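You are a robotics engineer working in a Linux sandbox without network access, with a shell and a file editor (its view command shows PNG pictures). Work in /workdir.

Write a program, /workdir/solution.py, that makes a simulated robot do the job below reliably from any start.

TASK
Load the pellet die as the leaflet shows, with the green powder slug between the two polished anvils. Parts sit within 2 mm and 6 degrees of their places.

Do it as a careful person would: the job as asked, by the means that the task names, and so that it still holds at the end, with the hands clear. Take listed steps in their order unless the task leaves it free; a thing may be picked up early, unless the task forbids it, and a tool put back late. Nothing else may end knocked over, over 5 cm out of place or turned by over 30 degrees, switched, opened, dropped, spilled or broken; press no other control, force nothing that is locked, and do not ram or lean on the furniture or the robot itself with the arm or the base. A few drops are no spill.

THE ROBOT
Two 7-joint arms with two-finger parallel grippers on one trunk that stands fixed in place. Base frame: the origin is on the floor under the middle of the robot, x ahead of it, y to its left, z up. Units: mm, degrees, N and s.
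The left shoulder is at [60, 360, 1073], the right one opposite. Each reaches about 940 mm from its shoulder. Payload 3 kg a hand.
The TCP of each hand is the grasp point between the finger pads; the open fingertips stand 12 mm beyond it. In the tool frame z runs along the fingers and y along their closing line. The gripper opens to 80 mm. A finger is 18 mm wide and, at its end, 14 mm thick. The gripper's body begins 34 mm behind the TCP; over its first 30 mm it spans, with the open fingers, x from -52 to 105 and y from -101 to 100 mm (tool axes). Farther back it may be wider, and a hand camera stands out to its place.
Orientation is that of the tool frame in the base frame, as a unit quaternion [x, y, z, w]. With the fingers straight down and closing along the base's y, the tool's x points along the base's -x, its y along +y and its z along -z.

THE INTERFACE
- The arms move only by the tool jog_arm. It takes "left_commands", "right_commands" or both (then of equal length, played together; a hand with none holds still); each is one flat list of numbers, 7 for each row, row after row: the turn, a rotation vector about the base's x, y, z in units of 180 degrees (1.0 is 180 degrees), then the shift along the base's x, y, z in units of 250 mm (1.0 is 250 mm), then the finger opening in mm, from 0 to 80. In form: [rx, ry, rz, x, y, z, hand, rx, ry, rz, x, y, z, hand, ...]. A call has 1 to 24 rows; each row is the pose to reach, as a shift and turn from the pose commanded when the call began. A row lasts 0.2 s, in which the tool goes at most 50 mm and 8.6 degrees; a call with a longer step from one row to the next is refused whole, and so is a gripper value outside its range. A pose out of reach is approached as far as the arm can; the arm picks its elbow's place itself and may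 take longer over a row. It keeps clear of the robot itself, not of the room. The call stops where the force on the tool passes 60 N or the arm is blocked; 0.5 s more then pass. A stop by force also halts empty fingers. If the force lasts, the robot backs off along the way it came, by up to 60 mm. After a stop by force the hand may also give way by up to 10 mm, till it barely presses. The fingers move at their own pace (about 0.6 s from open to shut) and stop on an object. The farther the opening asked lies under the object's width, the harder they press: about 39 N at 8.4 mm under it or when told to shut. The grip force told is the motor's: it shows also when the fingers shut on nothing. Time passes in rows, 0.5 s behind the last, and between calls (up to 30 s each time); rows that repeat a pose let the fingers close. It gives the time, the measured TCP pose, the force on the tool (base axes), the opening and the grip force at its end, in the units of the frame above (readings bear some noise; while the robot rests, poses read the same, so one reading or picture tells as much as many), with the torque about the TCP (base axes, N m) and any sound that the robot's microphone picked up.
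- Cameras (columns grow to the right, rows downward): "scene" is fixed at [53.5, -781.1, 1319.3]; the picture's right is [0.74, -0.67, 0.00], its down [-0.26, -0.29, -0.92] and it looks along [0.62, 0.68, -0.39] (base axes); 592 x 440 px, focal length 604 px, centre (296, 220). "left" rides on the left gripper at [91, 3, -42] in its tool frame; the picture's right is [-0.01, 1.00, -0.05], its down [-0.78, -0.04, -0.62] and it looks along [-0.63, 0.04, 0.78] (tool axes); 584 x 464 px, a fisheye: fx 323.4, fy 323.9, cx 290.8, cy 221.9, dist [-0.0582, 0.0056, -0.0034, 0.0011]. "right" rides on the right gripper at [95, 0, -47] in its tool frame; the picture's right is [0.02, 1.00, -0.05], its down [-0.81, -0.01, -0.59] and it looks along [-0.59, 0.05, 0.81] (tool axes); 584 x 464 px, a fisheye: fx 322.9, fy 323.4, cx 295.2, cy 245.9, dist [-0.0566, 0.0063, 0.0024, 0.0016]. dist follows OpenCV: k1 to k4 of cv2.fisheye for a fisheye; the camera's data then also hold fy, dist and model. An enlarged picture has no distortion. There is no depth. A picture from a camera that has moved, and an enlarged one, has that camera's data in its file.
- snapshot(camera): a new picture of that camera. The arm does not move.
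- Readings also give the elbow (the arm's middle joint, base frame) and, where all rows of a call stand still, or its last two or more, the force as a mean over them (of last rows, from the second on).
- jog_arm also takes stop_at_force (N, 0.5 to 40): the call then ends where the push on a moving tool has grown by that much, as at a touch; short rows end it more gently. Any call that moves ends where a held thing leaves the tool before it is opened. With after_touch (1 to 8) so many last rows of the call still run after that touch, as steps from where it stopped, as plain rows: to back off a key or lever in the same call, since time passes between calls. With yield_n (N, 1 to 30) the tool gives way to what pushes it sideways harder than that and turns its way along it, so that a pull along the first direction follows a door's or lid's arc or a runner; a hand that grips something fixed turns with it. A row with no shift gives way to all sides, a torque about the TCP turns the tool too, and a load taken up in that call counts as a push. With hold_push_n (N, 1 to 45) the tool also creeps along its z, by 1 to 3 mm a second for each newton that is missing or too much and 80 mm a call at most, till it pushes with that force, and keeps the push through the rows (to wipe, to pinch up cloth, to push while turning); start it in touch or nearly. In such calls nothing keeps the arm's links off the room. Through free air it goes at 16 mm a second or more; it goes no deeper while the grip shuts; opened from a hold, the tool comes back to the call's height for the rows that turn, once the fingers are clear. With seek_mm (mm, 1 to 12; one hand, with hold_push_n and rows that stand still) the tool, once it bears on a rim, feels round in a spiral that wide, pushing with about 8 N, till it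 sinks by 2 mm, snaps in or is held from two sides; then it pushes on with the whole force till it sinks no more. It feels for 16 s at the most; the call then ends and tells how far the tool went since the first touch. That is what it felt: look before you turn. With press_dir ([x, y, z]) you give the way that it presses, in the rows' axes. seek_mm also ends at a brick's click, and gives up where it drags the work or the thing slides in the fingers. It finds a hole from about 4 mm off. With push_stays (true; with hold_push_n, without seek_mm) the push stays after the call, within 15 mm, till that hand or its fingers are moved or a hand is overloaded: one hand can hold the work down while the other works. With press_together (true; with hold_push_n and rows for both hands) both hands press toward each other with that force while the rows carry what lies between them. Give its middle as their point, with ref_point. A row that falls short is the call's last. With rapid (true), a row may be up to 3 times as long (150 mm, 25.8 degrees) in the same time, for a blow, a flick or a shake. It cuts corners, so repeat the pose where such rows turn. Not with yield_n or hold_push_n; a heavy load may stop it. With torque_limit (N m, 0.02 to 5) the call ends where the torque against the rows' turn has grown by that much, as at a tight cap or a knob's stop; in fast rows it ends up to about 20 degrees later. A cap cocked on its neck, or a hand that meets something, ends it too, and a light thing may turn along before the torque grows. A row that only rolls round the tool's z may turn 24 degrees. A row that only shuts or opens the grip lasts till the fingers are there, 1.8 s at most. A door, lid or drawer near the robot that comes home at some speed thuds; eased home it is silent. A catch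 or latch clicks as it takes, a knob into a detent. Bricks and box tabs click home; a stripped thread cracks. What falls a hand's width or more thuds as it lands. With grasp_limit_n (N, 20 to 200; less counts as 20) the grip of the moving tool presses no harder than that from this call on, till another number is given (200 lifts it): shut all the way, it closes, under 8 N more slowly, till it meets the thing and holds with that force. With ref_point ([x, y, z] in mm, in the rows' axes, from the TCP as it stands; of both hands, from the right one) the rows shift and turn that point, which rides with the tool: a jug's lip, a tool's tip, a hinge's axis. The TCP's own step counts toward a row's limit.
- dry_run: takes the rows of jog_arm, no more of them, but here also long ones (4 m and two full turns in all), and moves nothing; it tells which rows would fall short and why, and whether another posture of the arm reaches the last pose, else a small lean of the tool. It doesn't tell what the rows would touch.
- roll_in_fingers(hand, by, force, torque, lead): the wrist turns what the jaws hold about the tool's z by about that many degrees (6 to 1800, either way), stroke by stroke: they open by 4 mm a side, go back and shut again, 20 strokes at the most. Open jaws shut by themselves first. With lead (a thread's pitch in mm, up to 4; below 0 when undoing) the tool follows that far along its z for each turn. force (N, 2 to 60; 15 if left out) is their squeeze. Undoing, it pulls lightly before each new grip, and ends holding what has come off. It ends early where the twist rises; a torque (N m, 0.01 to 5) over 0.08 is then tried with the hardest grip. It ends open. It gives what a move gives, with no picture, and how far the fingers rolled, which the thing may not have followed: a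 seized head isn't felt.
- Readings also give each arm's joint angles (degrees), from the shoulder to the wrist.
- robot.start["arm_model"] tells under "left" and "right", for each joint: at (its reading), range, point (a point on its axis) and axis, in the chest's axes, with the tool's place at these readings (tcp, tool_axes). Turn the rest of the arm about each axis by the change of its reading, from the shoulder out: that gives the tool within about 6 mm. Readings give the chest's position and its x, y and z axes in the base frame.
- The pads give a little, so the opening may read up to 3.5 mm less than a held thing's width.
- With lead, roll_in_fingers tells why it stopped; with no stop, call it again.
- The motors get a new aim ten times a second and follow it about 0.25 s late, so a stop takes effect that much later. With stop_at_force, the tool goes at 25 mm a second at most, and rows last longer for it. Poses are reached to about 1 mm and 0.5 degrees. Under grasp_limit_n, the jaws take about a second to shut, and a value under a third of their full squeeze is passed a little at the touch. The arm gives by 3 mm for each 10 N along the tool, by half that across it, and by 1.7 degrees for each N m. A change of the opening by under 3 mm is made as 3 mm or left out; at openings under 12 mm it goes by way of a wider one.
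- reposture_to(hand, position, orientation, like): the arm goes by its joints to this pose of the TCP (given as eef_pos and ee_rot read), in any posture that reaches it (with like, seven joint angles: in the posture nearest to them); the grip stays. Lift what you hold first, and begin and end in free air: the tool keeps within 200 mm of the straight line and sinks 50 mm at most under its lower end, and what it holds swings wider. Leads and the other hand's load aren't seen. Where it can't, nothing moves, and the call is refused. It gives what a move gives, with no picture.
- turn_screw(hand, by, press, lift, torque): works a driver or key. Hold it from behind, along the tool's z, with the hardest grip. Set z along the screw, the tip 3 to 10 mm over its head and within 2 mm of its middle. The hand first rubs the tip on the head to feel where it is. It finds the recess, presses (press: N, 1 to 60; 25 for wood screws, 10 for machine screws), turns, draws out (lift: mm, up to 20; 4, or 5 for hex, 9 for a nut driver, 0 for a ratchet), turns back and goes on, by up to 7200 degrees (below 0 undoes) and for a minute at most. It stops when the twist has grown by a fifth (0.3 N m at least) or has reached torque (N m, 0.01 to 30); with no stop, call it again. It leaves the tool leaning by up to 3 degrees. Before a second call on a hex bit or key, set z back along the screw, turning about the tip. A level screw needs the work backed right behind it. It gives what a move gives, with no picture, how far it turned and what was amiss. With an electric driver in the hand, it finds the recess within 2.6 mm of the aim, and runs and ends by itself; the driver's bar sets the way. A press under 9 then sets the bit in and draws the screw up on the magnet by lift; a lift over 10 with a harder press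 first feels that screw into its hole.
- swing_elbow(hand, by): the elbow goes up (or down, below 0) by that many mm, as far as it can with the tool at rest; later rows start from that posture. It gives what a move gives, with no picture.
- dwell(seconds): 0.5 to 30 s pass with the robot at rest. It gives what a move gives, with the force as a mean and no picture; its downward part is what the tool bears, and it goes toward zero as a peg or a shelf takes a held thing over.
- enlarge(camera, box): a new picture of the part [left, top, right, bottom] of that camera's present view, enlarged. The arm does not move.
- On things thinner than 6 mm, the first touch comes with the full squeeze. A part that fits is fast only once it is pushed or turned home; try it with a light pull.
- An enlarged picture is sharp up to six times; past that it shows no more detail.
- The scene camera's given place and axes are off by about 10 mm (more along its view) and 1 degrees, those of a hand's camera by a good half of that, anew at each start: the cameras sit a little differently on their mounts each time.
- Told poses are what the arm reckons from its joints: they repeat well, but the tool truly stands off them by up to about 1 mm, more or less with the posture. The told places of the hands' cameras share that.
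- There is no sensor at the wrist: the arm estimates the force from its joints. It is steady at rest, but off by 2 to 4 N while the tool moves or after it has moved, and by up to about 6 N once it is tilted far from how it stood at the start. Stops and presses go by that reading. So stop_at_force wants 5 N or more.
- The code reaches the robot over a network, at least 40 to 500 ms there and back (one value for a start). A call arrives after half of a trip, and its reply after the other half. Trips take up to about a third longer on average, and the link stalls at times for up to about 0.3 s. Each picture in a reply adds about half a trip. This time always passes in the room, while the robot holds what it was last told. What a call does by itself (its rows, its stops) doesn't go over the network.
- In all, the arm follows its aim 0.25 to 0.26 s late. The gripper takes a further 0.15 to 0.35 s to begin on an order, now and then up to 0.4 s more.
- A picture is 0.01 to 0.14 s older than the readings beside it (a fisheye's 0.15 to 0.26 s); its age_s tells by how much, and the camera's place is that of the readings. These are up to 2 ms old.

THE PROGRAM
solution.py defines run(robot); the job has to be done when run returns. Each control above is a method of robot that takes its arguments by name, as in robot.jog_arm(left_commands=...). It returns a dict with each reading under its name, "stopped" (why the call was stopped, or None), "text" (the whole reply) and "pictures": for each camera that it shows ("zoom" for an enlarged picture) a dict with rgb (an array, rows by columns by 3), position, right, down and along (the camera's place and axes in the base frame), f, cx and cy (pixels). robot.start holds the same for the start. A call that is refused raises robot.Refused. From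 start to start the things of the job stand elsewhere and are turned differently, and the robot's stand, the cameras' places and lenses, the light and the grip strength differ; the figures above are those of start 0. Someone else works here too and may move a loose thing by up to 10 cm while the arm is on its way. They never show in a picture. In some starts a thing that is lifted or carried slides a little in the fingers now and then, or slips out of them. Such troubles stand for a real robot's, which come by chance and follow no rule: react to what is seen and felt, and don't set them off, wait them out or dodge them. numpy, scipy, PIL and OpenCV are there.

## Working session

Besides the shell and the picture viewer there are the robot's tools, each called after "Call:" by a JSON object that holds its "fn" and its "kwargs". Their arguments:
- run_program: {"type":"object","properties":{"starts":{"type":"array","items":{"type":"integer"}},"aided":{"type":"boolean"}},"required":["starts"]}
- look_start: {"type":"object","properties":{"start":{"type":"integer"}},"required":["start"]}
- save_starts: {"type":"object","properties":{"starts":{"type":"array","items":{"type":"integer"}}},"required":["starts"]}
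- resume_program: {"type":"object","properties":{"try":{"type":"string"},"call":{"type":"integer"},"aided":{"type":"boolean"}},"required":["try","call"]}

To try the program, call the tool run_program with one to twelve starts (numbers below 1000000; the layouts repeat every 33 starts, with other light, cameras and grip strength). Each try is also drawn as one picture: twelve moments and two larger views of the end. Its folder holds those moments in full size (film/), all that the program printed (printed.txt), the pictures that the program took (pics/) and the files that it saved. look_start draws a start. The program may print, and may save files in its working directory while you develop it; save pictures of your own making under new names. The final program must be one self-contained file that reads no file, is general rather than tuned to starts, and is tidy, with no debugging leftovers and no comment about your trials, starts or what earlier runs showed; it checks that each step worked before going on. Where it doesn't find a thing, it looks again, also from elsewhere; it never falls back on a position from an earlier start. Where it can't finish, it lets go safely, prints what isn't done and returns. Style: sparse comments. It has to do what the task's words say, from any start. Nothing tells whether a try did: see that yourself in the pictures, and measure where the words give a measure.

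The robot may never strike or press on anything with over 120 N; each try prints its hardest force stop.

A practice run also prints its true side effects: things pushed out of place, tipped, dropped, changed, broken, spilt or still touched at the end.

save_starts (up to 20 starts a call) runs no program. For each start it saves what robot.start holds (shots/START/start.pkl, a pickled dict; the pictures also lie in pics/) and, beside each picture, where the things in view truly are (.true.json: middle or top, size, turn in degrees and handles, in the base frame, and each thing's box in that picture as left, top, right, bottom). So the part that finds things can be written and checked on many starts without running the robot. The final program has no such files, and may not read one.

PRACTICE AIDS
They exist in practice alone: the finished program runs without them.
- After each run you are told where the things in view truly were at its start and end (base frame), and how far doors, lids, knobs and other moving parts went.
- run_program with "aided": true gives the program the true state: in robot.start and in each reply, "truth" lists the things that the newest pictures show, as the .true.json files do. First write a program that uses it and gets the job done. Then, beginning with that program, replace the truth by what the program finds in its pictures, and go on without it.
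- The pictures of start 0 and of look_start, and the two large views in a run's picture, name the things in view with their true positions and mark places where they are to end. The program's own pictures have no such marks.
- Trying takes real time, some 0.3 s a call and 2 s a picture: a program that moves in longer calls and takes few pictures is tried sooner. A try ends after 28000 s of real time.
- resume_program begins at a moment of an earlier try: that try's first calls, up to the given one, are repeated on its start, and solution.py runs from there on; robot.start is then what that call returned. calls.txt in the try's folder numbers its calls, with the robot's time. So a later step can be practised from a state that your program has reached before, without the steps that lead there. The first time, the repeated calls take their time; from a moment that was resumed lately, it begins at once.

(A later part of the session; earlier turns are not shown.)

View /workdir/dev/m1.png

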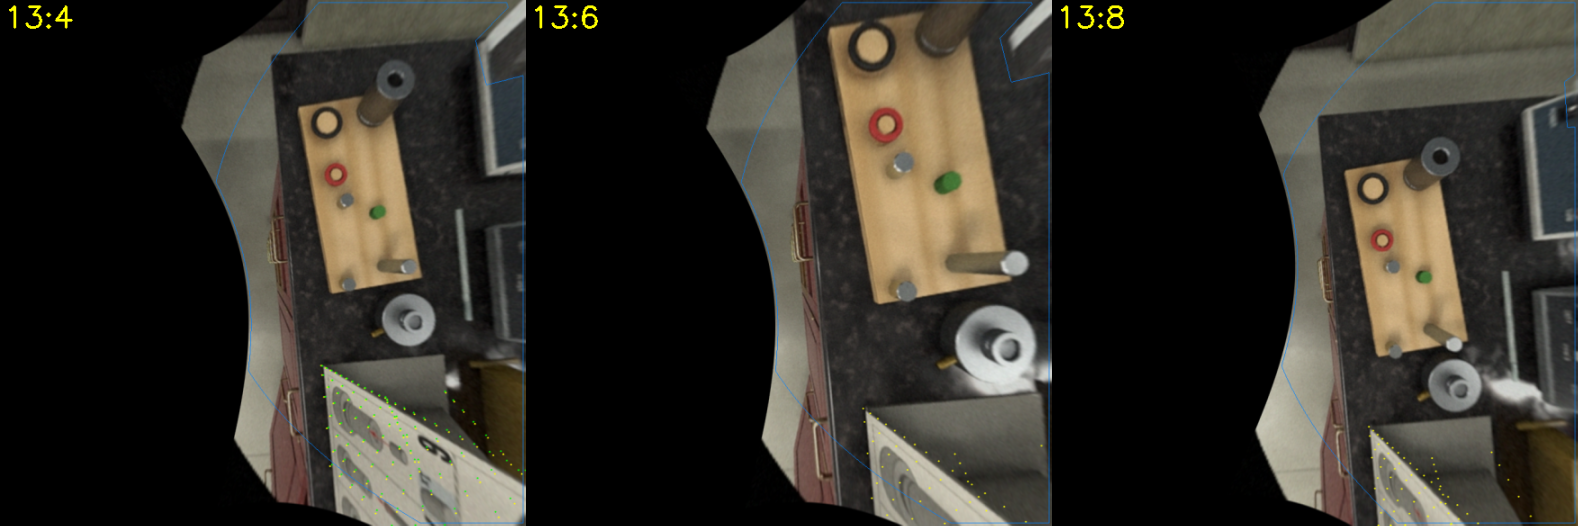

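```bash
cd /workdir; wc -l dev/src/*.py; cat dev/src/a_head.py dev/src/b_vision.py
```

```text
  142 dev/src/a_head.py
  211 dev/src/b_vision.py
  197 dev/src/c_arm.py
  256 dev/src/d_bench.py
  528 dev/src/e_job.py
   40 dev/src/shim.py
 1374 total
"""Loads the pellet die: large ring, anvil, barrel, slug, anvil, plunger, small ring.

A hand pose is [x, y, z, yaw, lean, roll]: yaw is the bearing of the camera's side and lean raises
that side. A part pose is the middle of its underside and its tilts about the base's x and y.
"""
import functools
import itertools
from collections import namedtuple

import cv2
import numpy as np
from scipy.optimize import least_squares
from scipy.spatial.transform import Rotation

UP = np.array([0., 0., 1.])
RISE = np.array([0., 0., 1., 0., 0., 0.])


def pin(radius, height, chamfer):
    return [(0, 0), (radius - chamfer, 0), (radius, chamfer), (radius, height - chamfer),
            (radius - chamfer, height), (0, height)]


def ring(inner, outer):
    return [(inner + 1.4, 0), (outer - 1.5, 0), (outer, 1.45), (outer, 3.55),
            (outer - 1.5, 5), (inner + 1.4, 5), (inner, 3.6), (inner, 1.4)]


# Outlines as (radius, height) at nominal size; their common scale is measured.
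PROFILES = {
    'foot': [(0, 0), (39, 0), (40, 1), (40, 19), (39, 20), (17, 20), (17, 25.4), (16.5, 26), (17, 26.5),
             (17, 30.5), (16.5, 31), (11.15, 31), (10.2, 30.1), (10.2, 26.9), (11.1, 26), (0, 26)],
    'small ring': ring(10.25, 17),
    'slug': pin(9.6, 12, .8),
    'barrel': [(17.5, 0), (24.6, 0), (25, .4), (25, 6), (24.6, 6.4), (25, 6.8), (25, 47.5), (24.5, 48),
               (11.4, 48), (10.25, 46.8), (10.25, 6), (17.5, 6)],
    'large ring': ring(17.25, 24),
    'plunger': pin(9.95, 50, 1.2),
    'anvil': pin(9.95, 16, .85),
}
RADIUS = {name: max(r for r, _ in profile) for name, profile in PROFILES.items()}
HEIGHT = {name: max(z for _, z in profile) for name, profile in PROFILES.items()}
COLOUR = {'small ring': 'red', 'slug': 'green', 'large ring': 'dark'}
RINGS = ('large ring', 'small ring')
RING_WALL = 6.75

# Heights of the part's underside over the foot's: when looked at, at first touch, when let go and
# when seated. tips is the height of the fingertips over the part's underside.
Step = namedtuple('Step', 'name hover entry release seat tips')
STEPS = (
    Step('large ring', 58, 31, 28.8, 20, 1.6),
    Step('anvil', 56, 31, 26.3, 25.9, 7),
    Step('barrel', 92, 42, 24.4, 24.2, 28),
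    Step('slug', 96, 72.2, 68.7, 41.4, 4.8),
    Step('anvil', 96, 72.2, 66, 53.2, 7.6),
    Step('plunger', 100, 72.2, 69, 68.7, 30),
    Step('small ring', 136, 118.7, 84, 72.3, .6),
)

BENCH_GUESS = 850
BOARD_SIZE = np.array([300., 150.])
BOARD_THICKNESS = 10
PEDESTAL_HEIGHT = 8
POST_HEIGHT = 12
LEAFLET_DEPTH = 193
LEAFLET_TOP = np.array([186., 0., 265.])

# Straight edges of one shut finger, in tool axes.
FINGER_EDGES = np.array([
    [(8.48, 9.54, 10.9), (8.92, 9.38, -5.5)], [(9.2, 8.06, -5.84), (-9.2, 8.06, -5.84)],
    [(8.82, 14.24, 9.19), (8.65, 14.42, -5.31)], [(8.78, 15.59, -5.63), (10.43, 25.41, -22.85)],
    [(-9.2, 8.06, -5.84), (-10.41, 17.18, -21.75)], [(7.03, -.09, 11.09), (6.32, 14.05, 11.69)],
    [(-8.72, 0, -5.36), (-8.92, 9.38, -5.5)], [(8.72, 0, -5.36), (8.92, 9.38, -5.5)]])
# Boxes (low corner, high corner) in tool axes, mirrored in y.
FINGER_BOXES = np.array([
    [(-9, 0, 4), (9, 16, 12)], [(-9, 0, -6), (9, 19, 4)], [(-10.5, 0, -34), (10.5, 26.5, -6)]])
HAND_BOXES = np.array([
    [(-32, -104, -100), (32, 104, -34)], [(-53, -18, -87), (-30, 18, -43)],
    [(70, -24, -66), (112, 24, -23)], [(30, -14, -112), (95, 14, -50)],
    [(-46, -46, -160), (46, 46, -100)], [(0, -85, -145), (85, 85, -110)]], float)
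# The wrist's boxes have their x toward the shoulder.
WRIST_BOXES = np.array([[(-52, -55, -265), (150, 55, -150)], [(35, -125, -265), (260, 125, -155)]], float)
WRIST_BACK, WRIST_ASIDE, ARM_LENGTH = 207, 88, 719
LEANS = (0, -8, 10, -15, 18, 25, 32)


class Setback(Exception):
    """A step went wrong in a way that a new look and a new try may mend."""


def unit(vectors):
    return vectors / np.maximum(np.linalg.norm(vectors, axis=-1, keepdims=True), 1e-9)


def heading(degrees):
    angle = np.radians(degrees)
    return np.stack([np.cos(angle), np.sin(angle), 0 * angle], -1)


def bearing(vectors):
    return np.degrees(np.arctan2(vectors[..., 1], vectors[..., 0]))


def wrapped(degrees, period=360):
    return (degrees + period / 2) % period - period / 2


def circle(radius, height, count):
    return radius * heading(np.arange(count) * 360 / count) + height * UP


def grid(spans, step):
    axes = [step * np.arange(-int(span / step), int(span / step) + 1) for span in spans]
    return np.stack(np.meshgrid(*axes, indexing='ij'), -1).reshape(-1, len(spans))


def corners(box):
    return np.array(list(itertools.product(*np.transpose(box))))


def orientation(poses):
    angles = np.asarray(poses)[..., 3:] * [1, -1, 1] + [0, 0, 180]
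    turns = Rotation.from_euler('ZYX', angles.reshape(-1, 3), degrees=True)
    return turns.as_matrix().reshape(angles.shape + (3,))


def attitude(pose):
    return cv2.Rodrigues(np.radians([pose[3], pose[4], 0.]))[0]


def upright(position):
    return np.r_[position[:3], 0., 0.]


def tilt(pose):
    return np.hypot(pose[3], pose[4])


def downhill(pose):
    return unit(np.array([pose[4], -pose[3], 0.]))


class View:
    """A picture without distortion, with its camera's place in the base frame."""

    def __init__(self, rgb, eye, axes, focal, centre):
        self.rgb, self.eye, self.axes, self.focal, self.centre = rgb, eye, axes, focal, centre
        self.clear = np.zeros(rgb.shape[:2], np.uint8)
        self.clear[4:-4, 4:-4] = 1
        self.tensors = {}

    def project(self, points):
        local = (points - self.eye) @ self.axes
        return self.centre + self.focal * local[..., :2] / np.maximum(local[..., 2:], 1)

    def pixel_size(self, point):
        return (point[:3] - self.eye) @ self.axes[:, 2] / self.focal

    def hide(self, points):
        cv2.fillConvexPoly(self.clear, cv2.convexHull(self.project(points).astype(np.int32)), 0)

    @staticmethod
    def sample(image, pixels):
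        table = np.clip(pixels, -9, 9999).astype(np.float32).reshape(-1, pixels.shape[-2], 2)
        return cv2.remap(image, table, None, cv2.INTER_LINEAR).reshape(pixels.shape[:-1] + image.shape[2:])

    def colours(self):
        smooth = cv2.GaussianBlur(self.rgb, (0, 0), 1).astype(np.float32)
        grey, log = smooth.mean(2), np.log(smooth + 4)
        lit = (self.clear > 0) & (grey >= np.percentile(grey[self.clear > 0], 30))
        red, yellow = (d - np.median(d[lit]) for d in (log[..., 0] - log[..., 1], log[..., 1] - log[..., 2]))
        bright = grey > .4 * np.percentile(grey[lit], 85)
        wood = bright & (red + yellow > .17) & (red > .02) & (red < .28) & (yellow > red - .03) & (yellow < .7)
        masks = {'wood': wood, 'red': (red > .35) & (red > yellow), 'green': (red < -.25) & (red + yellow < .4),
                 'dark': ~bright & (abs(red) < .25), 'steel': (red + yellow < .17) & (abs(red) < .25)}
        return dict({name: mask.astype(np.float32) for name, mask in masks.items()}, grey=grey, log=log)

    def normals(self, points, tangents):
        pixels = self.project(points)
        return pixels, unit(self.project(points + .1 * tangents) - pixels)[..., ::-1] * [-1, 1]

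    def edges(self, pixels, normals, blur):
        """The contrast across and along the expected edges."""
        if blur not in self.tensors:
            smooth = cv2.GaussianBlur(self.rgb.astype(np.float32), (0, 0), blur)
            gx, gy = (cv2.Sobel(smooth, cv2.CV_32F, a, 1 - a, scale=blur / 8) for a in (1, 0))
            total = np.ones((1, 3), np.float32)
            self.tensors[blur] = cv2.merge([cv2.transform(p, total) for p in (gx * gx, gx * gy, gy * gy)])
        xx, xy, yy = np.moveaxis(self.sample(self.tensors[blur], pixels), -1, 0)
        nx, ny = np.moveaxis(normals.astype(np.float32), -1, 0)
        across = nx * nx * xx + 2 * nx * ny * xy + ny * ny * yy
        return np.sqrt(abs(across)), np.sqrt(abs(xx + yy - across))

    def match(self, points, tangents, shifts, blur):
        """For each shift of the points, their summed edge evidence and how many of them are in sight."""
        normals, sums = self.normals(points, tangents)[1], []
        for part in np.array_split(shifts, len(shifts) // 2000 + 1):
            pixels = self.project(points + part[:, None])
            across, along = self.edges(pixels, normals, blur)
            edge, seen = np.maximum(across - 1.5 * along, 0), self.sample(self.clear, pixels)
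            sums.append([(seen * edge / (edge + 4)).sum(1), seen.sum(1)])
        return np.concatenate(sums, 1)

    def snap(self, points, tangents, reach):
        """Which points are in sight, which have an edge within reach (pixels), and those edges."""
        pixels, normals = self.normals(points, tangents)
        steps = np.arange(-np.ceil(reach) - 1, np.ceil(reach) + 2)
        across, along = self.edges(pixels[:, None] + steps[:, None] * normals[:, None], normals[:, None], 1)
        mid = across[:, 1:-1]
        peaks = (mid >= across[:, :-2]) & (mid > across[:, 2:]) & (mid > 2) & (mid > 2 * along[:, 1:-1])
        best = (peaks * np.sqrt(mid) * np.exp(-(steps[1:-1] / reach) ** 2)).argmax(1)
        before, peak, after = (across[np.arange(len(best)), best + i] for i in range(3))
        offset = steps[best + 1] + .5 * (before - after) / np.minimum(before - 2 * peak + after, -1e-6)
        seen = self.sample(self.clear, pixels) > 0
        found = seen & peaks.any(1)
        return seen, found, (pixels + offset[:, None] * normals)[found], normals[found]


def mounted(picture, mount):
    """The camera's eye and axes, corrected by the mount's shift and turn."""
    axes = Rotation.from_matrix(np.stack([picture[key] for key in ('right', 'down', 'along')], 1)).as_matrix()
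    return picture['position'] + axes @ mount[:3], axes @ cv2.Rodrigues(np.radians(mount[3:]))[0]


def fisheye(lens, rays):
    radial = np.hypot(rays[..., 0], rays[..., 1]) + 1e-9
    angle = np.arctan2(radial, rays[..., 2])
    bent = angle * np.polyval([*lens['dist'][::-1], 1], angle * angle) / radial
    return rays[..., :2] * bent[..., None] * [lens['f'], lens['fy']] + [lens['cx'], lens['cy']]


@functools.lru_cache(None)
def section(layers):
    """The filled half section of a stack, in tenths of a millimetre."""
    image = np.zeros((1400, 500), np.uint8)
    for name, height in layers:
        polygon = np.round((np.array(PROFILES[name]) + [0, height + 5]) * 160).astype(np.int32)
        cv2.fillPoly(image, [polygon], 1, shift=4)
    return cv2.erode(image, np.ones((3, 3), np.uint8))


class Shape:
    """A stack of (name, height) layers; those before `first` only hide the others."""

    def __init__(self, layers, scale, first=0):
        self.layers, self.scale, self.first = tuple(layers), scale, first

    def outline(self, view, pose, spacing):
        """Points and tangents of the edges that the view can see, in the shape's own axes."""
        eye = (view.eye - pose[:3]) @ attitude(pose) / self.scale
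        points, tangents = [], []
        for name, height in self.layers[self.first:]:
            profile = PROFILES[name]
            for (r, z), (next_r, next_z) in zip(profile, profile[1:] + profile[:1]):
                if r > 0:
                    points.append(circle(r, height + z, int(2 * np.pi * r / spacing)))
                    tangents.append(np.cross(UP, points[-1]) / r)
                if 0 < r == next_r and next_z - z > 3:
                    for side in np.degrees(np.arccos(r / max(r, np.hypot(*eye[:2])))) * np.array([-1, 1]):
                        levels = height + np.arange(z + 1, next_z - .9, spacing / 2)
                        points.append(r * heading(bearing(eye) + side) + levels[:, None] * UP)
                        tangents.append(np.tile(UP, (len(levels), 1)))
        points, tangents = np.concatenate(points), np.concatenate(tangents)
        rays = points[:, None] + np.r_[.3:3:.3, 3:20, 20:130:3][:, None] * unit(eye - points)[:, None]
        column = np.clip(np.round(np.hypot(rays[..., 0], rays[..., 1]) * 10), 0, 499).astype(int)
        row = np.clip(np.round((rays[..., 2] + 5) * 10), 0, 1399).astype(int)
        free = ~section(self.layers)[row, column].any(1)
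        free[0] |= not free.any()
        return points[free] * self.scale, tangents[free]

    def search(self, views, pose, shifts, blur, spacing=3):
        """The best of the shifted poses and its score from 0 to 1."""
        turn, sums, count = attitude(pose), 0, 0
        for view in views:
            points, tangents = self.outline(view, pose, spacing)
            sums = sums + view.match(points @ turn.T + pose[:3], tangents @ turn.T, shifts, blur)
            count += len(points)
        scores = sums[0] / np.maximum(sums[1], .4 * count)
        return pose + np.r_[shifts[scores.argmax()], 0, 0], scores.max()

    def fit(self, views, pose, rise=.6, tip=.01, stretch=1e-5, reaches=(3, 2, 1.5)):
        """The refined pose and the share of the outline that has an edge.

        rise, tip and stretch tell how far the height, the tilt and the scale may well be off.
        """
        prior, slack = np.r_[pose, 1.], np.array([20, 20, rise, tip, tip, stretch])
        state, share = prior.copy(), 0
        for reach in reaches:
            turn, matches, seen_count = attitude(state), [], 0
            for view in views:
                points, tangents = self.outline(view, state, 1.2)
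                seen, found, edge, normals = view.snap(state[5] * points @ turn.T + state[:3],
                                                       tangents @ turn.T, reach)
                matches.append((view, points[found], edge, normals))
                seen_count += max(seen.sum(), .3 * len(seen))
            count = sum(len(match[1]) for match in matches)
            share = count / seen_count
            if count < 12:
                return pose, 0

            def errors(x):
                turned = attitude(x).T * x[5]
                gaps = np.concatenate([((v.project(p @ turned + x[:3]) - e) * n).sum(1) for v, p, e, n in matches])
                soft = np.sign(gaps) * np.sqrt(np.log1p((4 * gaps / reach) ** 2))
                return np.r_[soft * np.sqrt(12 / count), (x - prior) / slack]
            state = state + least_squares(lambda d: errors(state + d), np.zeros(6), method='lm', max_nfev=80).x
        if stretch > 1e-3:
            self.scale *= state[5]
        return state[:5], share

    def locate(self, view, pose, span, rise=.6):
        """Finds the shape in one view, within span of the pose and at about its height."""
        pixel = view.pixel_size(pose)
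        coarse, _ = self.search([view], pose, grid((span, span, 0), 3 * pixel), 2.5)
        ray = unit(coarse[:3] - view.eye)
        depths = grid((2.5 * rise / abs(ray[2]),), 5 * pixel) * ray
        fine, _ = self.search([view], coarse, (grid((9 * pixel, 9 * pixel, 0), pixel)[:, None] + depths).reshape(-1, 3), 1)
        return self.fit([view], fine, rise)

    def silhouette_scores(self, view, poses, margin):
        """How well a ring at each pose has its colour inside its outline and another one outside."""
        name = self.layers[-1][0]
        profile = np.array(PROFILES[name]) * self.scale
        turns = Rotation.from_rotvec(np.c_[poses[:, 3:], 0 * poses[:, 0]], degrees=True).as_matrix()
        eyes = (view.eye - poses[:, None, :3]) @ turns
        radial = np.tile(circle(1, 0, 30), (2, 1))
        toward = np.stack(np.broadcast_arrays((eyes * radial).sum(-1), eyes[..., 2]), -1) - profile.mean(0)
        normals = unit(toward[..., ::-1]) * np.repeat([[1, -1], [-1, 1]], 30, 0)
        rim = profile[(normals @ profile.T).argmax(-1)] + margin * np.array([-normals, normals])
        points = (rim[..., :1] * radial + rim[..., 1:] * UP) @ turns.swapaxes(1, 2) + poses[:, None, :3]
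        pixels = view.project(points)
        shades = view.sample(view.colours['log'], pixels)
        step = np.linalg.norm(shades[0] - shades[1], axis=-1)
        inside, outside = view.sample(view.colours[COLOUR[name]], pixels)
        seen = view.sample(view.clear, pixels).all(0)
        return (seen * inside * (1 - outside / 2) * step / (step + .2)).sum(1) / np.maximum(seen.sum(1), 40)

    def locate_ring(self, view, pose, span, rise):
        """Finds a ring that may lie or hang askew, by breeding the best of many guesses."""
        chance, basis, ray = np.random.default_rng(0), np.eye(5), pose[:3] - view.eye
        basis[2, :3] = ray / ray[2]
        bounds = np.array([span, span, rise, 36, 36])
        offsets = chance.uniform(-1, 1, (8000, 5)) * bounds
        for margin in (3, 3, 2.5, 2, 1.6, 1.3, 1, .8, .6, .5, .4, .3, .3):
            scores = self.silhouette_scores(view, upright(pose) + offsets @ basis, margin)
            best = offsets[np.argsort(scores - .001 * tilt(offsets.T))[-40:]]
            mixes = best[chance.integers(40, size=(3, 500))]
            jitter = chance.normal(0, .15 * margin, (500, 5)) * [1, 1, 2, 4, 4]
            offsets = np.clip(mixes[0] + .5 * (mixes[1] - mixes[2]) + jitter, -bounds, bounds)
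        return self.fit([view], upright(pose) + best[-10:].mean(0) @ basis, 3, 10, reaches=(2.5, 2))
```

```bash
cd /workdir; cat dev/src/c_arm.py dev/src/d_bench.py
```

```text
class Arm:
    def __init__(self, robot, side):
        self.robot, self.side, self.readings = robot, side, dict(robot.start)
        self.mount, self.calibrated = np.zeros(6), False
        self.opening = round(self.width)
        self.pose = np.array([0, 0, 0, 180., 0, 0])
        self.pose = self.measured()
        self.lens = robot.start['pictures'].get(side) or robot.snapshot(camera=side)['pictures'][side]
        self.lens_pose = self.pose.copy()

        model = robot.start['arm_model'][side]
        self.shoulder = np.add(model['point'][0], robot.start['chest position'])
        twist = (bearing(np.array(model['tool_axes'][0])) - bearing(np.subtract(model['tcp'], model['point'][0]))) % 360
        ends = twist + np.sign(model['axis'][6][2]) * (np.array(model['range'][6]) - model['at'][6])
        self.twists = np.arange(ends.min() + 12, ends.max() - 11, 8)
        self.rest = np.r_[self.shoulder + [300, 40 * np.sign(self.shoulder[1]), 130], 180, 0, 0]

    @property
    def width(self):
        return self.readings[self.side + '_grip_width']

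    @property
    def squeeze(self):
        return self.readings[self.side + '_finger_force']

    def measured(self):
        angles = Rotation.from_quat(self.readings[self.side + '_ee_rot']).as_euler('ZYX', degrees=True)
        angles = self.pose[3:] + wrapped(angles * [1, -1, 1] - [0, 0, 180] - self.pose[3:])
        return np.r_[self.readings[self.side + '_eef_pos'], angles]

    def from_tool(self, points):
        pose = self.measured()
        return pose[:3] + np.asarray(points) @ orientation(pose).T

    def follow(self, poses, opening=None, **limits):
        """Plays the poses as rows and returns why they were stopped, if they were."""
        if opening is not None:
            self.opening = int(np.clip(round(opening), 0, 80))
        for start in range(0, len(poses), 24):
            part = np.array(poses[start:start + 24])
            turns = Rotation.from_matrix(orientation(part) @ orientation(self.pose).T).as_rotvec() / np.pi
            rows = np.c_[turns, (part[:, :3] - self.pose[:3]) / 250, np.full(len(part), self.opening)]
            reply = self.robot.jog_arm(**{self.side + '_commands': rows.ravel().tolist()}, **limits)
            self.readings.update(reply)
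            if reply['stopped']:
                #D say('STOP', reply['stopped'], self.measured(), 'aim', part[-1], reply[self.side + '_ft_force'], self.width, self.squeeze)
                self.pose = part[len(part) // 2]
                self.pose = self.measured()
                return reply['stopped']
            self.pose = part[-1]
        return None

    def move(self, pose, speed=40, opening=None, rest=0, **limits):
        return self.follow([*path([self.pose, pose], speed)] + [pose] * rest, opening, **limits)

    def grip(self, opening):
        self.follow([self.pose] * 3, opening)

    def settle(self, pose, speed=15):
        """Goes to a pose in free air and takes out what the arm is off by."""
        for _ in range(3):
            if self.move(pose, speed, rest=1):
                continue
            miss = self.measured() - pose
            off = abs(miss) > .7
            if not off.any():
                return
            #D say('settle miss', miss)
            if abs(miss).max() > 12:
                break
            self.pose = pose + off * np.r_[np.round(miss[:3]), miss[3:]]
        if abs(self.measured() - pose).max() > 1.5:
            self.pose = self.measured()
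            raise Setback('the hand did not get to its place')

    def camera(self, poses):
        """Where the camera's eye and axes would be at these poses."""
        eye, axes = mounted(self.lens, self.mount)
        turn = orientation(poses) @ orientation(self.lens_pose).T
        return poses[..., :3] + turn @ (eye - self.lens_pose[:3]), turn @ axes

    def enlarge(self, point, radius):
        eye, axes = self.camera(self.measured())
        rows, columns = self.lens['rgb'].shape[:2]
        half = min(self.lens['f'] * np.arctan(radius / np.linalg.norm(point - eye)), rows / 2 - 1)
        x, y = np.clip(fisheye(self.lens, (point - eye) @ axes), half, [columns - half, rows - half])
        reply = self.robot.enlarge(camera=self.side, box=[int(v) for v in (x - half, y - half, x + half, y + half)])
        self.readings.update(reply)
        picture = reply['pictures']['zoom']
        centre = np.array([picture['cx'], picture['cy']]) - .5
        return View(picture['rgb'], *mounted(picture, self.mount), picture['f'], centre), picture

    def hide_hand(self, view):
        for box, side in itertools.product(FINGER_BOXES, (-1, 1)):
            view.hide(self.from_tool((corners(box) + [0, self.width / 2, 0]) * [1, side, 1]))
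        view.hide(self.from_tool(corners([(-32, -104, -36), (18, 104, -34)])))
        #D record(self, view)
        return view

    def zoom(self, point, radius):
        return self.hide_hand(self.enlarge(point[:3], radius)[0])

    def top_view(self, size=900, focal=290):
        """The whole fisheye picture, redrawn as if the camera looked straight down."""
        reply = self.robot.snapshot(camera=self.side)
        self.readings.update(reply)
        picture = reply['pictures'][self.side]
        eye, axes = mounted(picture, self.mount)
        down = np.diag([1., -1., -1.])
        rays = np.dstack([*np.meshgrid(*[np.arange(size) - size / 2] * 2), np.full((size, size), focal)])
        rays = rays @ down @ axes
        pixels = fisheye(picture, rays) - .5
        view = View(View.sample(picture['rgb'], pixels), eye, down, focal, np.full(2, size / 2))
        inside = (pixels > 3).all(2) & (pixels < np.array(picture['rgb'].shape[1::-1]) - 4).all(2)
        view.clear &= inside & (unit(rays)[..., 2] > .6)
        return self.hide_hand(view)

    def finger_edges(self):
        starts, spans = FINGER_EDGES[:, :1], FINGER_EDGES[:, 1:] - FINGER_EDGES[:, :1]
        points = (starts + np.linspace(.12, .88, 12)[:, None] * spans).reshape(-1, 3) + [0, self.width / 2, 0]
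        tangents = np.repeat(unit(spans[:, 0]), 12, 0)
        points, tangents = (np.r_[half, half * [1, -1, 1]] for half in (points, tangents))
        return self.from_tool(points), tangents @ orientation(self.measured()).T

    def calibrate(self):
        """Finds how the camera really sits on the hand from pictures of the fingers."""
        self.mount = np.zeros(6)
        self.grip(24)
        view, _ = self.enlarge(self.from_tool([0, 0, -6]), 70)
        points, tangents = self.finger_edges()
        for spans, step, blur in (((20, 20, 27), 1.5, 3), ((2, 2, 5), .4, 1.5)):
            shifts = self.mount[:3] + grid(spans, step)
            self.mount[:3] = shifts[view.match(points[::2], tangents[::2], -shifts @ view.axes.T, blur)[0].argmax()]
        shots = [(*self.enlarge(self.from_tool([0, 0, -5]), 38), points, tangents)]
        self.grip(80)
        shots += [(*self.enlarge(self.from_tool([3, y, -4]), 22), *self.finger_edges()) for y in (-51, 51)]

        def errors(mount):
            gaps = []
            for (view, picture, points, _), (_, found, edge, normals) in zip(shots, snaps):
                view.eye, view.axes = mounted(picture, mount)
                gaps.append(((view.project(points[found]) - edge) * normals).sum(1))
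            return np.r_[np.concatenate(gaps), mount[3:]]
        for reach in (14, 8, 4, 2.5, 2.5):
            snaps = [view.snap(points, tangents, reach) for view, _, points, tangents in shots]
            self.mount = least_squares(errors, self.mount, loss='cauchy', f_scale=reach / 4).x
            close = abs(errors(self.mount)) < 1
        self.calibrated = close.sum() > .45 * sum(snap[0].sum() for snap in snaps)
        #D say('mount', self.side, self.mount, close.sum() / sum(snap[0].sum() for snap in snaps))

    def spare_reach(self, poses):
        """How much farther the arm could stretch; negative where a pose is out of reach."""
        along = orientation(poses)[..., 2]
        span = poses[..., :3] - WRIST_BACK * along - self.shoulder
        axial = (span * along).sum(-1)
        radial = np.linalg.norm(span - axial[..., None] * along, axis=-1)
        twist = poses[..., 3] - bearing(poses[..., :3] - self.shoulder)
        turnable = (twist > self.twists[0] - 6) & (twist < self.twists[-1] + 6)
        return np.where(turnable, ARM_LENGTH - np.hypot(axial, radial - WRIST_ASIDE), -1)

    def clearance(self, poses, opening, obstacles):
        """At each pose, the least gap between the hand and the obstacles (x, y, z, radius)."""
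        turns = orientation(poses)
        along = turns[..., 2]
        sideways = unit(np.cross(along, self.shoulder - poses[:, :3]))
        wrist = np.stack([np.cross(sideways, along), sideways, along], -1)
        offsets = (obstacles[:, :3] - poses[:, None, :3]).astype(np.float32)
        gaps = np.inf
        for axes, boxes in ((turns, np.r_[FINGER_BOXES + [0, opening / 2, 0], HAND_BOXES]), (wrist, WRIST_BOXES)):
            x, y, z = np.ascontiguousarray(np.moveaxis(offsets @ axes.astype(np.float32), -1, 0))
            for low, high in boxes.astype(np.float32):
                outside = sum((v - np.clip(v, a, b)) ** 2 for v, a, b in zip((x, abs(y), z), low, high))
                gaps = np.minimum(gaps, outside)
        return (np.sqrt(gaps) - obstacles[:, 3]).min(1, initial=99)


def path(waypoints, speed):
    """Poses along the waypoints, at most speed (mm) and 8 degrees apart."""
    poses = []
    for start, end in zip(waypoints, waypoints[1:]):
        count = np.ceil(max(np.linalg.norm(end[:3] - start[:3]) / speed, np.linalg.norm(end[3:] - start[3:]) / 8))
        poses.extend(np.linspace(start, end, int(count) + 1)[1:])
    return np.array(poses or waypoints[-1:])


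class Grip(namedtuple('Grip', 'lean tips width aside')):
    """A way to hold a part: the fingers' lowest corner is `tips` over its underside, `aside` of its axis."""

    def pose(self, part_pose, yaw):
        yaw = np.asarray(yaw, float)
        cos, sin = np.cos(np.radians(self.lean)), np.sin(np.radians(self.lean))
        pad = np.clip(-self.lean / (8 if self.tips > 3 else 3), -5, 5)
        held = part_pose[:3] + (self.aside * heading(yaw - 90) + 2.5 * UP) @ attitude(part_pose).T
        tcp = held - (pad * cos + 9 * sin) * heading(yaw) + (self.tips - 2.5 + 12 * cos + 8.5 * abs(sin)) * UP
        return np.concatenate([tcp, np.stack([yaw, 0 * yaw + self.lean, 0 * yaw], -1)], -1)


class Part:
    def __init__(self, name, pose):
        self.name, self.pose = name, pose


def column(pose, radius, height):
    """An upright cylinder as obstacle points."""
    rims = [circle(radius, z, int(radius) + 4) for z in np.arange(height, 0, -14)]
    points = np.concatenate(rims + [circle(radius / 2, height, 4)]) @ attitude(pose).T + pose[:3]
    return np.c_[points, np.full(len(points), 2.)]


def easel():
    """Points of the leaflet's easel from a front corner: x toward its back, y along it."""
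    slope = np.linspace(0, 1, 41)[:, None] * LEAFLET_TOP
    panel = [slope[i % 2::2] + [0, y, 0] for i, y in enumerate((15, 30, 50, 75, 100, 130, 160))]
    strut = np.linspace([LEAFLET_DEPTH, 60, 0], .7 * LEAFLET_TOP + [0, 60, 0], 12)
    return np.concatenate([slope, *panel, strut, (strut + [0, 60, 0]) / 2])


def wood_maps(views, cells):
    pixels = [view.project(cells) for view in views]
    seen = np.array([view.sample(view.clear, p) > 0 for view, p in zip(views, pixels)])
    return np.array([view.sample(view.colours['wood'], p) for view, p in zip(views, pixels)]) * seen, seen


def peaks(cells, scores, count, apart):
    found, scores = [], scores.copy()
    for _ in range(count):
        found.append(cells[scores.argmax()])
        scores[np.linalg.norm((cells - found[-1])[:, :2], axis=1) < apart] = -1
    return found


class Bench:
    """What has been seen of the things on the bench."""

    def __init__(self):
        self.level, self.scale = BENCH_GUESS, 1.
        self.board = self.board_axes = self.board_size = self.die = None
        self.layers = [('foot', 0)]
        self.parts, self.posts, self.doubts = [], {}, []
        self.leaflet = np.zeros((0, 4))

    def shape(self, name):
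        return Shape(self.layers if name == 'foot' else [(name, 0)], self.scale)

    def on_board(self, points, inset=0):
        return (abs((points[..., :3] - self.board) @ self.board_axes)[..., :2] < self.board_size / 2 - inset).all(-1)

    def around_board(self, margin, step):
        """Cells on the board and on the bench around it, each at the height of its surface."""
        cells = grid((*self.board_size / 2 + margin, 0), step) @ self.board_axes.T + self.board
        cells[~self.on_board(cells), 2] = self.level
        return cells

    def post(self, name):
        return self.board + self.board_axes @ self.posts[name]

    def on_post(self, point):
        return any(np.linalg.norm(point[:2] - self.post(name)[:2]) < RADIUS[name] for name in self.posts)

    def surface(self, point):
        return self.level + BOARD_THICKNESS * self.on_board(point) + PEDESTAL_HEIGHT * self.on_post(point)

    def free_spots(self, name):
        radius = RADIUS[name] * self.scale
        cells = self.around_board(-radius - 5, 4)
        room = np.linalg.norm(cells[:, None, :2] - self.obstacles()[:, :2], axis=-1).min(1) - radius
        roomy = room >= min(7, room.max())
        return [upright(cell) for cell in np.unique(peaks(cells[roomy], room[roomy], 8, 25), axis=0)]

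    def may_be_back(self, direction):
        """The robot stands at the bench's front or at its end, and then either side may be the back."""
        return self.board @ direction > -350

    def fence(self):
        """Stands for the equipment behind the board."""
        points = np.zeros((0, 3))
        things = [part.pose for part in self.parts] + [self.die] * (self.die is not None)
        for outward in filter(self.may_be_back, np.outer([-1, 1], self.board_axes[:, 1])):
            distance = max([135] + [(pose[:3] - self.board) @ outward + 85 for pose in things])
            wall = grid((360, 0, 20), 20) @ self.board_axes.T
            points = np.r_[points, wall + self.board + distance * outward + 55 * UP]
        return np.c_[points, np.full(len(points), 7.)]

    def obstacles(self, *without):
        if self.board is None:
            return self.leaflet
        k, clouds = self.scale, [self.leaflet, self.fence()]
        clouds += [column(p.pose, RADIUS[p.name] * k, HEIGHT[p.name] * k) for p in self.parts if p not in without]
        for name in self.posts:
            if not any(p != 'die' and p.name == name and self.on_post(p.pose) for p in without):
                clouds.append(column(upright(self.post(name)), RADIUS[name] * .95, POST_HEIGHT - 1))
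        if self.die is not None and 'die' not in without:
            clouds += [column(upright(self.die[:3] + z * k * UP), RADIUS[name] * k, HEIGHT[name] * k)
                       for name, z in self.layers]
        return np.concatenate(clouds)

    def find_board(self, views, known_size=False):
        step = 2
        cells = grid((450, 600, 0), step).reshape(451, 601, 3) + [620, 0, self.level + BOARD_THICKNESS]
        wood, seen = wood_maps(views, cells)
        mask = (wood.sum(0) > .7 * seen.sum(0)).astype(np.uint8)
        mask = cv2.morphologyEx(mask, cv2.MORPH_OPEN, np.ones((3, 3), np.uint8))
        mask = cv2.morphologyEx(mask, cv2.MORPH_CLOSE, np.ones((5, 5), np.uint8))
        best, most = None, .2
        for contour in cv2.findContours(mask, cv2.RETR_EXTERNAL, cv2.CHAIN_APPROX_SIMPLE)[0]:
            sides = np.sort(cv2.minAreaRect(contour)[1])[::-1] * step
            likeness = cv2.contourArea(contour) * step ** 2 / np.maximum(sides, BOARD_SIZE).prod()
            if likeness > most:
                best, most = contour, likeness
        if best is None:
            return False
        inside = cells[cv2.drawContours(np.zeros_like(mask), [best], 0, 1, cv2.FILLED) > 0]
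        rim = cells[tuple(cv2.convexHull(best)[:, 0, ::-1].T)]
        sides = np.roll(rim, 1, 0) - rim
        angles = np.arange(0, 90, .5)
        yaw = angles[(np.linalg.norm(sides, axis=1) * np.exp(-wrapped(bearing(sides) - angles[:, None], 90) ** 2 / 8)).sum(1).argmax()]
        if np.ptp(inside @ heading(yaw)) < np.ptp(inside @ heading(yaw + 90)):
            yaw += 90
        if self.board_axes is not None and heading(yaw) @ self.board_axes[:, 0] < 0:
            yaw += 180
        axes = np.stack([heading(yaw), heading(yaw + 90), UP], 1)
        low, high = np.percentile(inside @ axes, [1.5, 98.5], axis=0)
        size = (high - low)[:2] / .97
        #D say('board', axes @ (low + high) / 2, yaw, size, most, board_truth())
        if known_size and abs(size - self.board_size).max() > 10:
            return False
        self.board, self.board_axes, self.board_size = axes @ (low + high) / 2, axes, size
        return True

    def find_level(self, views):
        """The height at which the views agree best on where the wood is."""
        cells = grid((200, 120, 0), 2).reshape(201, 121, 3) @ self.board_axes.T + self.board

        def disagreement(rise):
            wood, seen = wood_maps(views, cells + rise * UP)
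            return wood.std(0)[seen.all(0)].sum() / (1 + wood.mean(0)[seen.all(0)].sum())
        self.level += min(range(-40, 41, 2), key=disagreement)

    def colour_share(self, name, views, positions, pose=np.zeros(5)):
        top = [r for r, z in PROFILES[name] if z == HEIGHT[name]]
        face = circle(32, 20, 8) if name == 'foot' else circle(np.mean(top), HEIGHT[name], 8)
        right = seen = 0
        for view in views:
            pixels = view.project(positions[:, None] + face @ attitude(pose).T * self.scale)
            clear = view.sample(view.clear, pixels)
            right = right + (clear * view.sample(view.colours[COLOUR.get(name, 'steel')], pixels)).sum(1)
            seen = seen + clear.sum(1)
        return right / np.maximum(seen, 3)

    def likely_cells(self, name, views, cells):
        """The cells at which the views show a rim of the part's size and colour."""
        rim = circle(RADIUS[name] - .4, max(z for r, z in PROFILES[name] if r == RADIUS[name]), 20) * self.scale
        edges, seen = sum(view.match(rim + cells.mean(0), unit(np.cross(UP, rim)), cells - cells.mean(0), 1.5)
                          for view in views)
        scores = edges / (seen + 8)
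        best = np.argsort(scores)[-3000:]
        return peaks(cells[best], scores[best] * (.3 + self.colour_share(name, views, cells[best])), 8, 6)

    def weigh(self, name, views, pose, rise):
        """The best fit near the pose and how well the views bear it out."""
        shape = self.shape(name)
        pose, score = shape.search(views, pose, grid((4, 4, rise), 1), 1)
        score *= .3 + .7 * self.colour_share(name, views, pose[None, :3], pose)[0]
        return score * .8 ** sum(np.linalg.norm(pose[:2] - doubt) < 6 for doubt in self.doubts), pose

    def find(self, name, views, cells, rise=2):
        fits = [self.weigh(name, views, upright(cell), rise) for cell in self.likely_cells(name, views, cells)]
        #D say('find', name, np.sort([f[0] for f in fits])[::-1][:4] * 100, err(name, max(fits, key=lambda fit: fit[0])[1], self.scale))
        return max(fits, key=lambda fit: fit[0])

    def find_foot(self, views):
        """Finds the bare foot, whose scale is not known yet."""
        cells, fits = self.around_board(230, 3), []
        cells = cells[~self.on_board(cells, -25)]
        for self.scale in np.arange(.9, 1.12, .04):
            fits.append((*self.find('foot', views, cells, 5), self.scale))
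        score, die, self.scale = max(fits, key=lambda fit: fit[0])
        if score > .2:
            self.die = die
        return score > .2

    def find_die(self, views):
        score, die = self.weigh('foot', views, self.die, 1)
        #D say('weigh die', score, err('foot', die, self.scale))
        if score < .3:
            cells = self.around_board(300, 2)
            score, die = self.find('foot', views, cells[np.linalg.norm((cells - self.die[:3])[:, :2], axis=1) < 140])
        if score > .2:
            self.die = np.r_[die[:2], self.die[2:]]
        return score > .2

    def find_parts(self, views):
        """Confirms the loose parts where they were and searches for those that are not there."""
        wanted = [step.name for step in STEPS[len(self.layers) - 1:]]
        known, self.parts = self.parts, []
        for part in known:
            score, pose = self.weigh(part.name, views, part.pose, 1)
            #D say('weigh', part.name, score, err(part.name, pose, self.scale))
            if score > .3:
                part.pose = np.r_[pose[:2], part.pose[2:]]
                self.parts.append(part)
                wanted.remove(part.name)
        for name in sorted(wanted, key=list(PROFILES).index):
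            cells = self.around_board(220, 2)
            for other, pose in [('foot', self.die)] + [(part.name, part.pose) for part in self.parts]:
                gap = np.linalg.norm(cells[:, :2] - pose[:2], axis=1) / self.scale
                cells = cells[gap > RADIUS[other] + RADIUS[name] - 3]
            if name in RINGS:
                cells[self.on_board(cells), 2] += PEDESTAL_HEIGHT / 2
            for area in (self.on_board(cells), ~self.on_board(cells)):
                score, pose = self.find(name, views, cells[area], 6 if name in RINGS else 2)
                if score > .3:
                    if name in RINGS and name not in self.posts:
                        self.posts[name] = (pose[:3] - self.board) @ self.board_axes * [1, 1, 0]
                    pose[2] = self.surface(pose)
                    self.parts.append(Part(name, pose))
                    break

    def find_leaflet(self, views):
        """Fits the end of the leaflet's easel that is next to the die, by its bright edges."""
        outward = self.board_axes[:, 0] * np.sign((self.die[:3] - self.board) @ self.board_axes[:, 0])
        run = np.linspace(.06, .94, 8)[:, None]
        edges = np.concatenate([run * [LEAFLET_DEPTH, 0, 0], run * LEAFLET_TOP * .45, run * [0, 70, 0],
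                                run[::2] * [0, 40, 0] + [LEAFLET_DEPTH, 0, 0]]) + 2 * UP
        inward = np.repeat([[0, 1, 0], [0, 1, 0], [.6, 0, .8], [-1, 0, 0]], [8, 8, 8, 4], 0)

        def best_fit(yaws, side, cells, gap):
            fits = []
            for yaw in yaws:
                axes, sums, count = np.stack([heading(yaw + 90 * side), heading(yaw), UP]), 0, 0
                for view in views:
                    pixels = [view.project(cells[:, None] + (edges + way * inward) @ axes) for way in (gap, -gap)]
                    inner, outer = (view.sample(view.colours['grey'], p) for p in pixels)
                    seen = view.sample(view.clear, pixels[0]) * view.sample(view.clear, pixels[1])
                    sums = sums + (seen * np.clip(5 * (inner - outer) / (inner + outer + 20), -.3, 1)).sum(1)
                    count = count + seen.sum(1)
                scores = sums / (count + 15)
                fits.append((scores.max(), yaw, side, cells[scores.argmax()], axes))
            return max(fits, key=lambda fit: fit[0])
        cells = grid((120, 220, 0), 5) @ self.board_axes.T + self.die[:3] + 150 * outward
        sides = [side for side in (-1, 1) if self.may_be_back(heading(bearing(outward) + 90 * side))]
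        rough = [best_fit(bearing(outward) + np.arange(-27, 28, 3), side, cells, 5) for side in sides]
        fine = [best_fit(yaw + np.arange(-3, 3.1, .5), side, corner + grid((7, 7, 0), 1), 2)
                for _, yaw, side, corner, _ in rough]
        best = max(fit[0] for fit in fine)
        #D for f in fine: say('leaflet', f[0], f[3] + np.array([96.5, 210, 0]) @ f[4], bearing(f[4][1]), leaflet_truth())
        if best > .3:
            points = np.concatenate([easel() @ axes + corner for score, _, _, corner, axes in fine if score > .8 * best])
            self.leaflet = np.c_[points, np.full(len(points), 7.)]
            #D for v in views: v.rec['marks'].append(v.project(points))
        return best > .3
```

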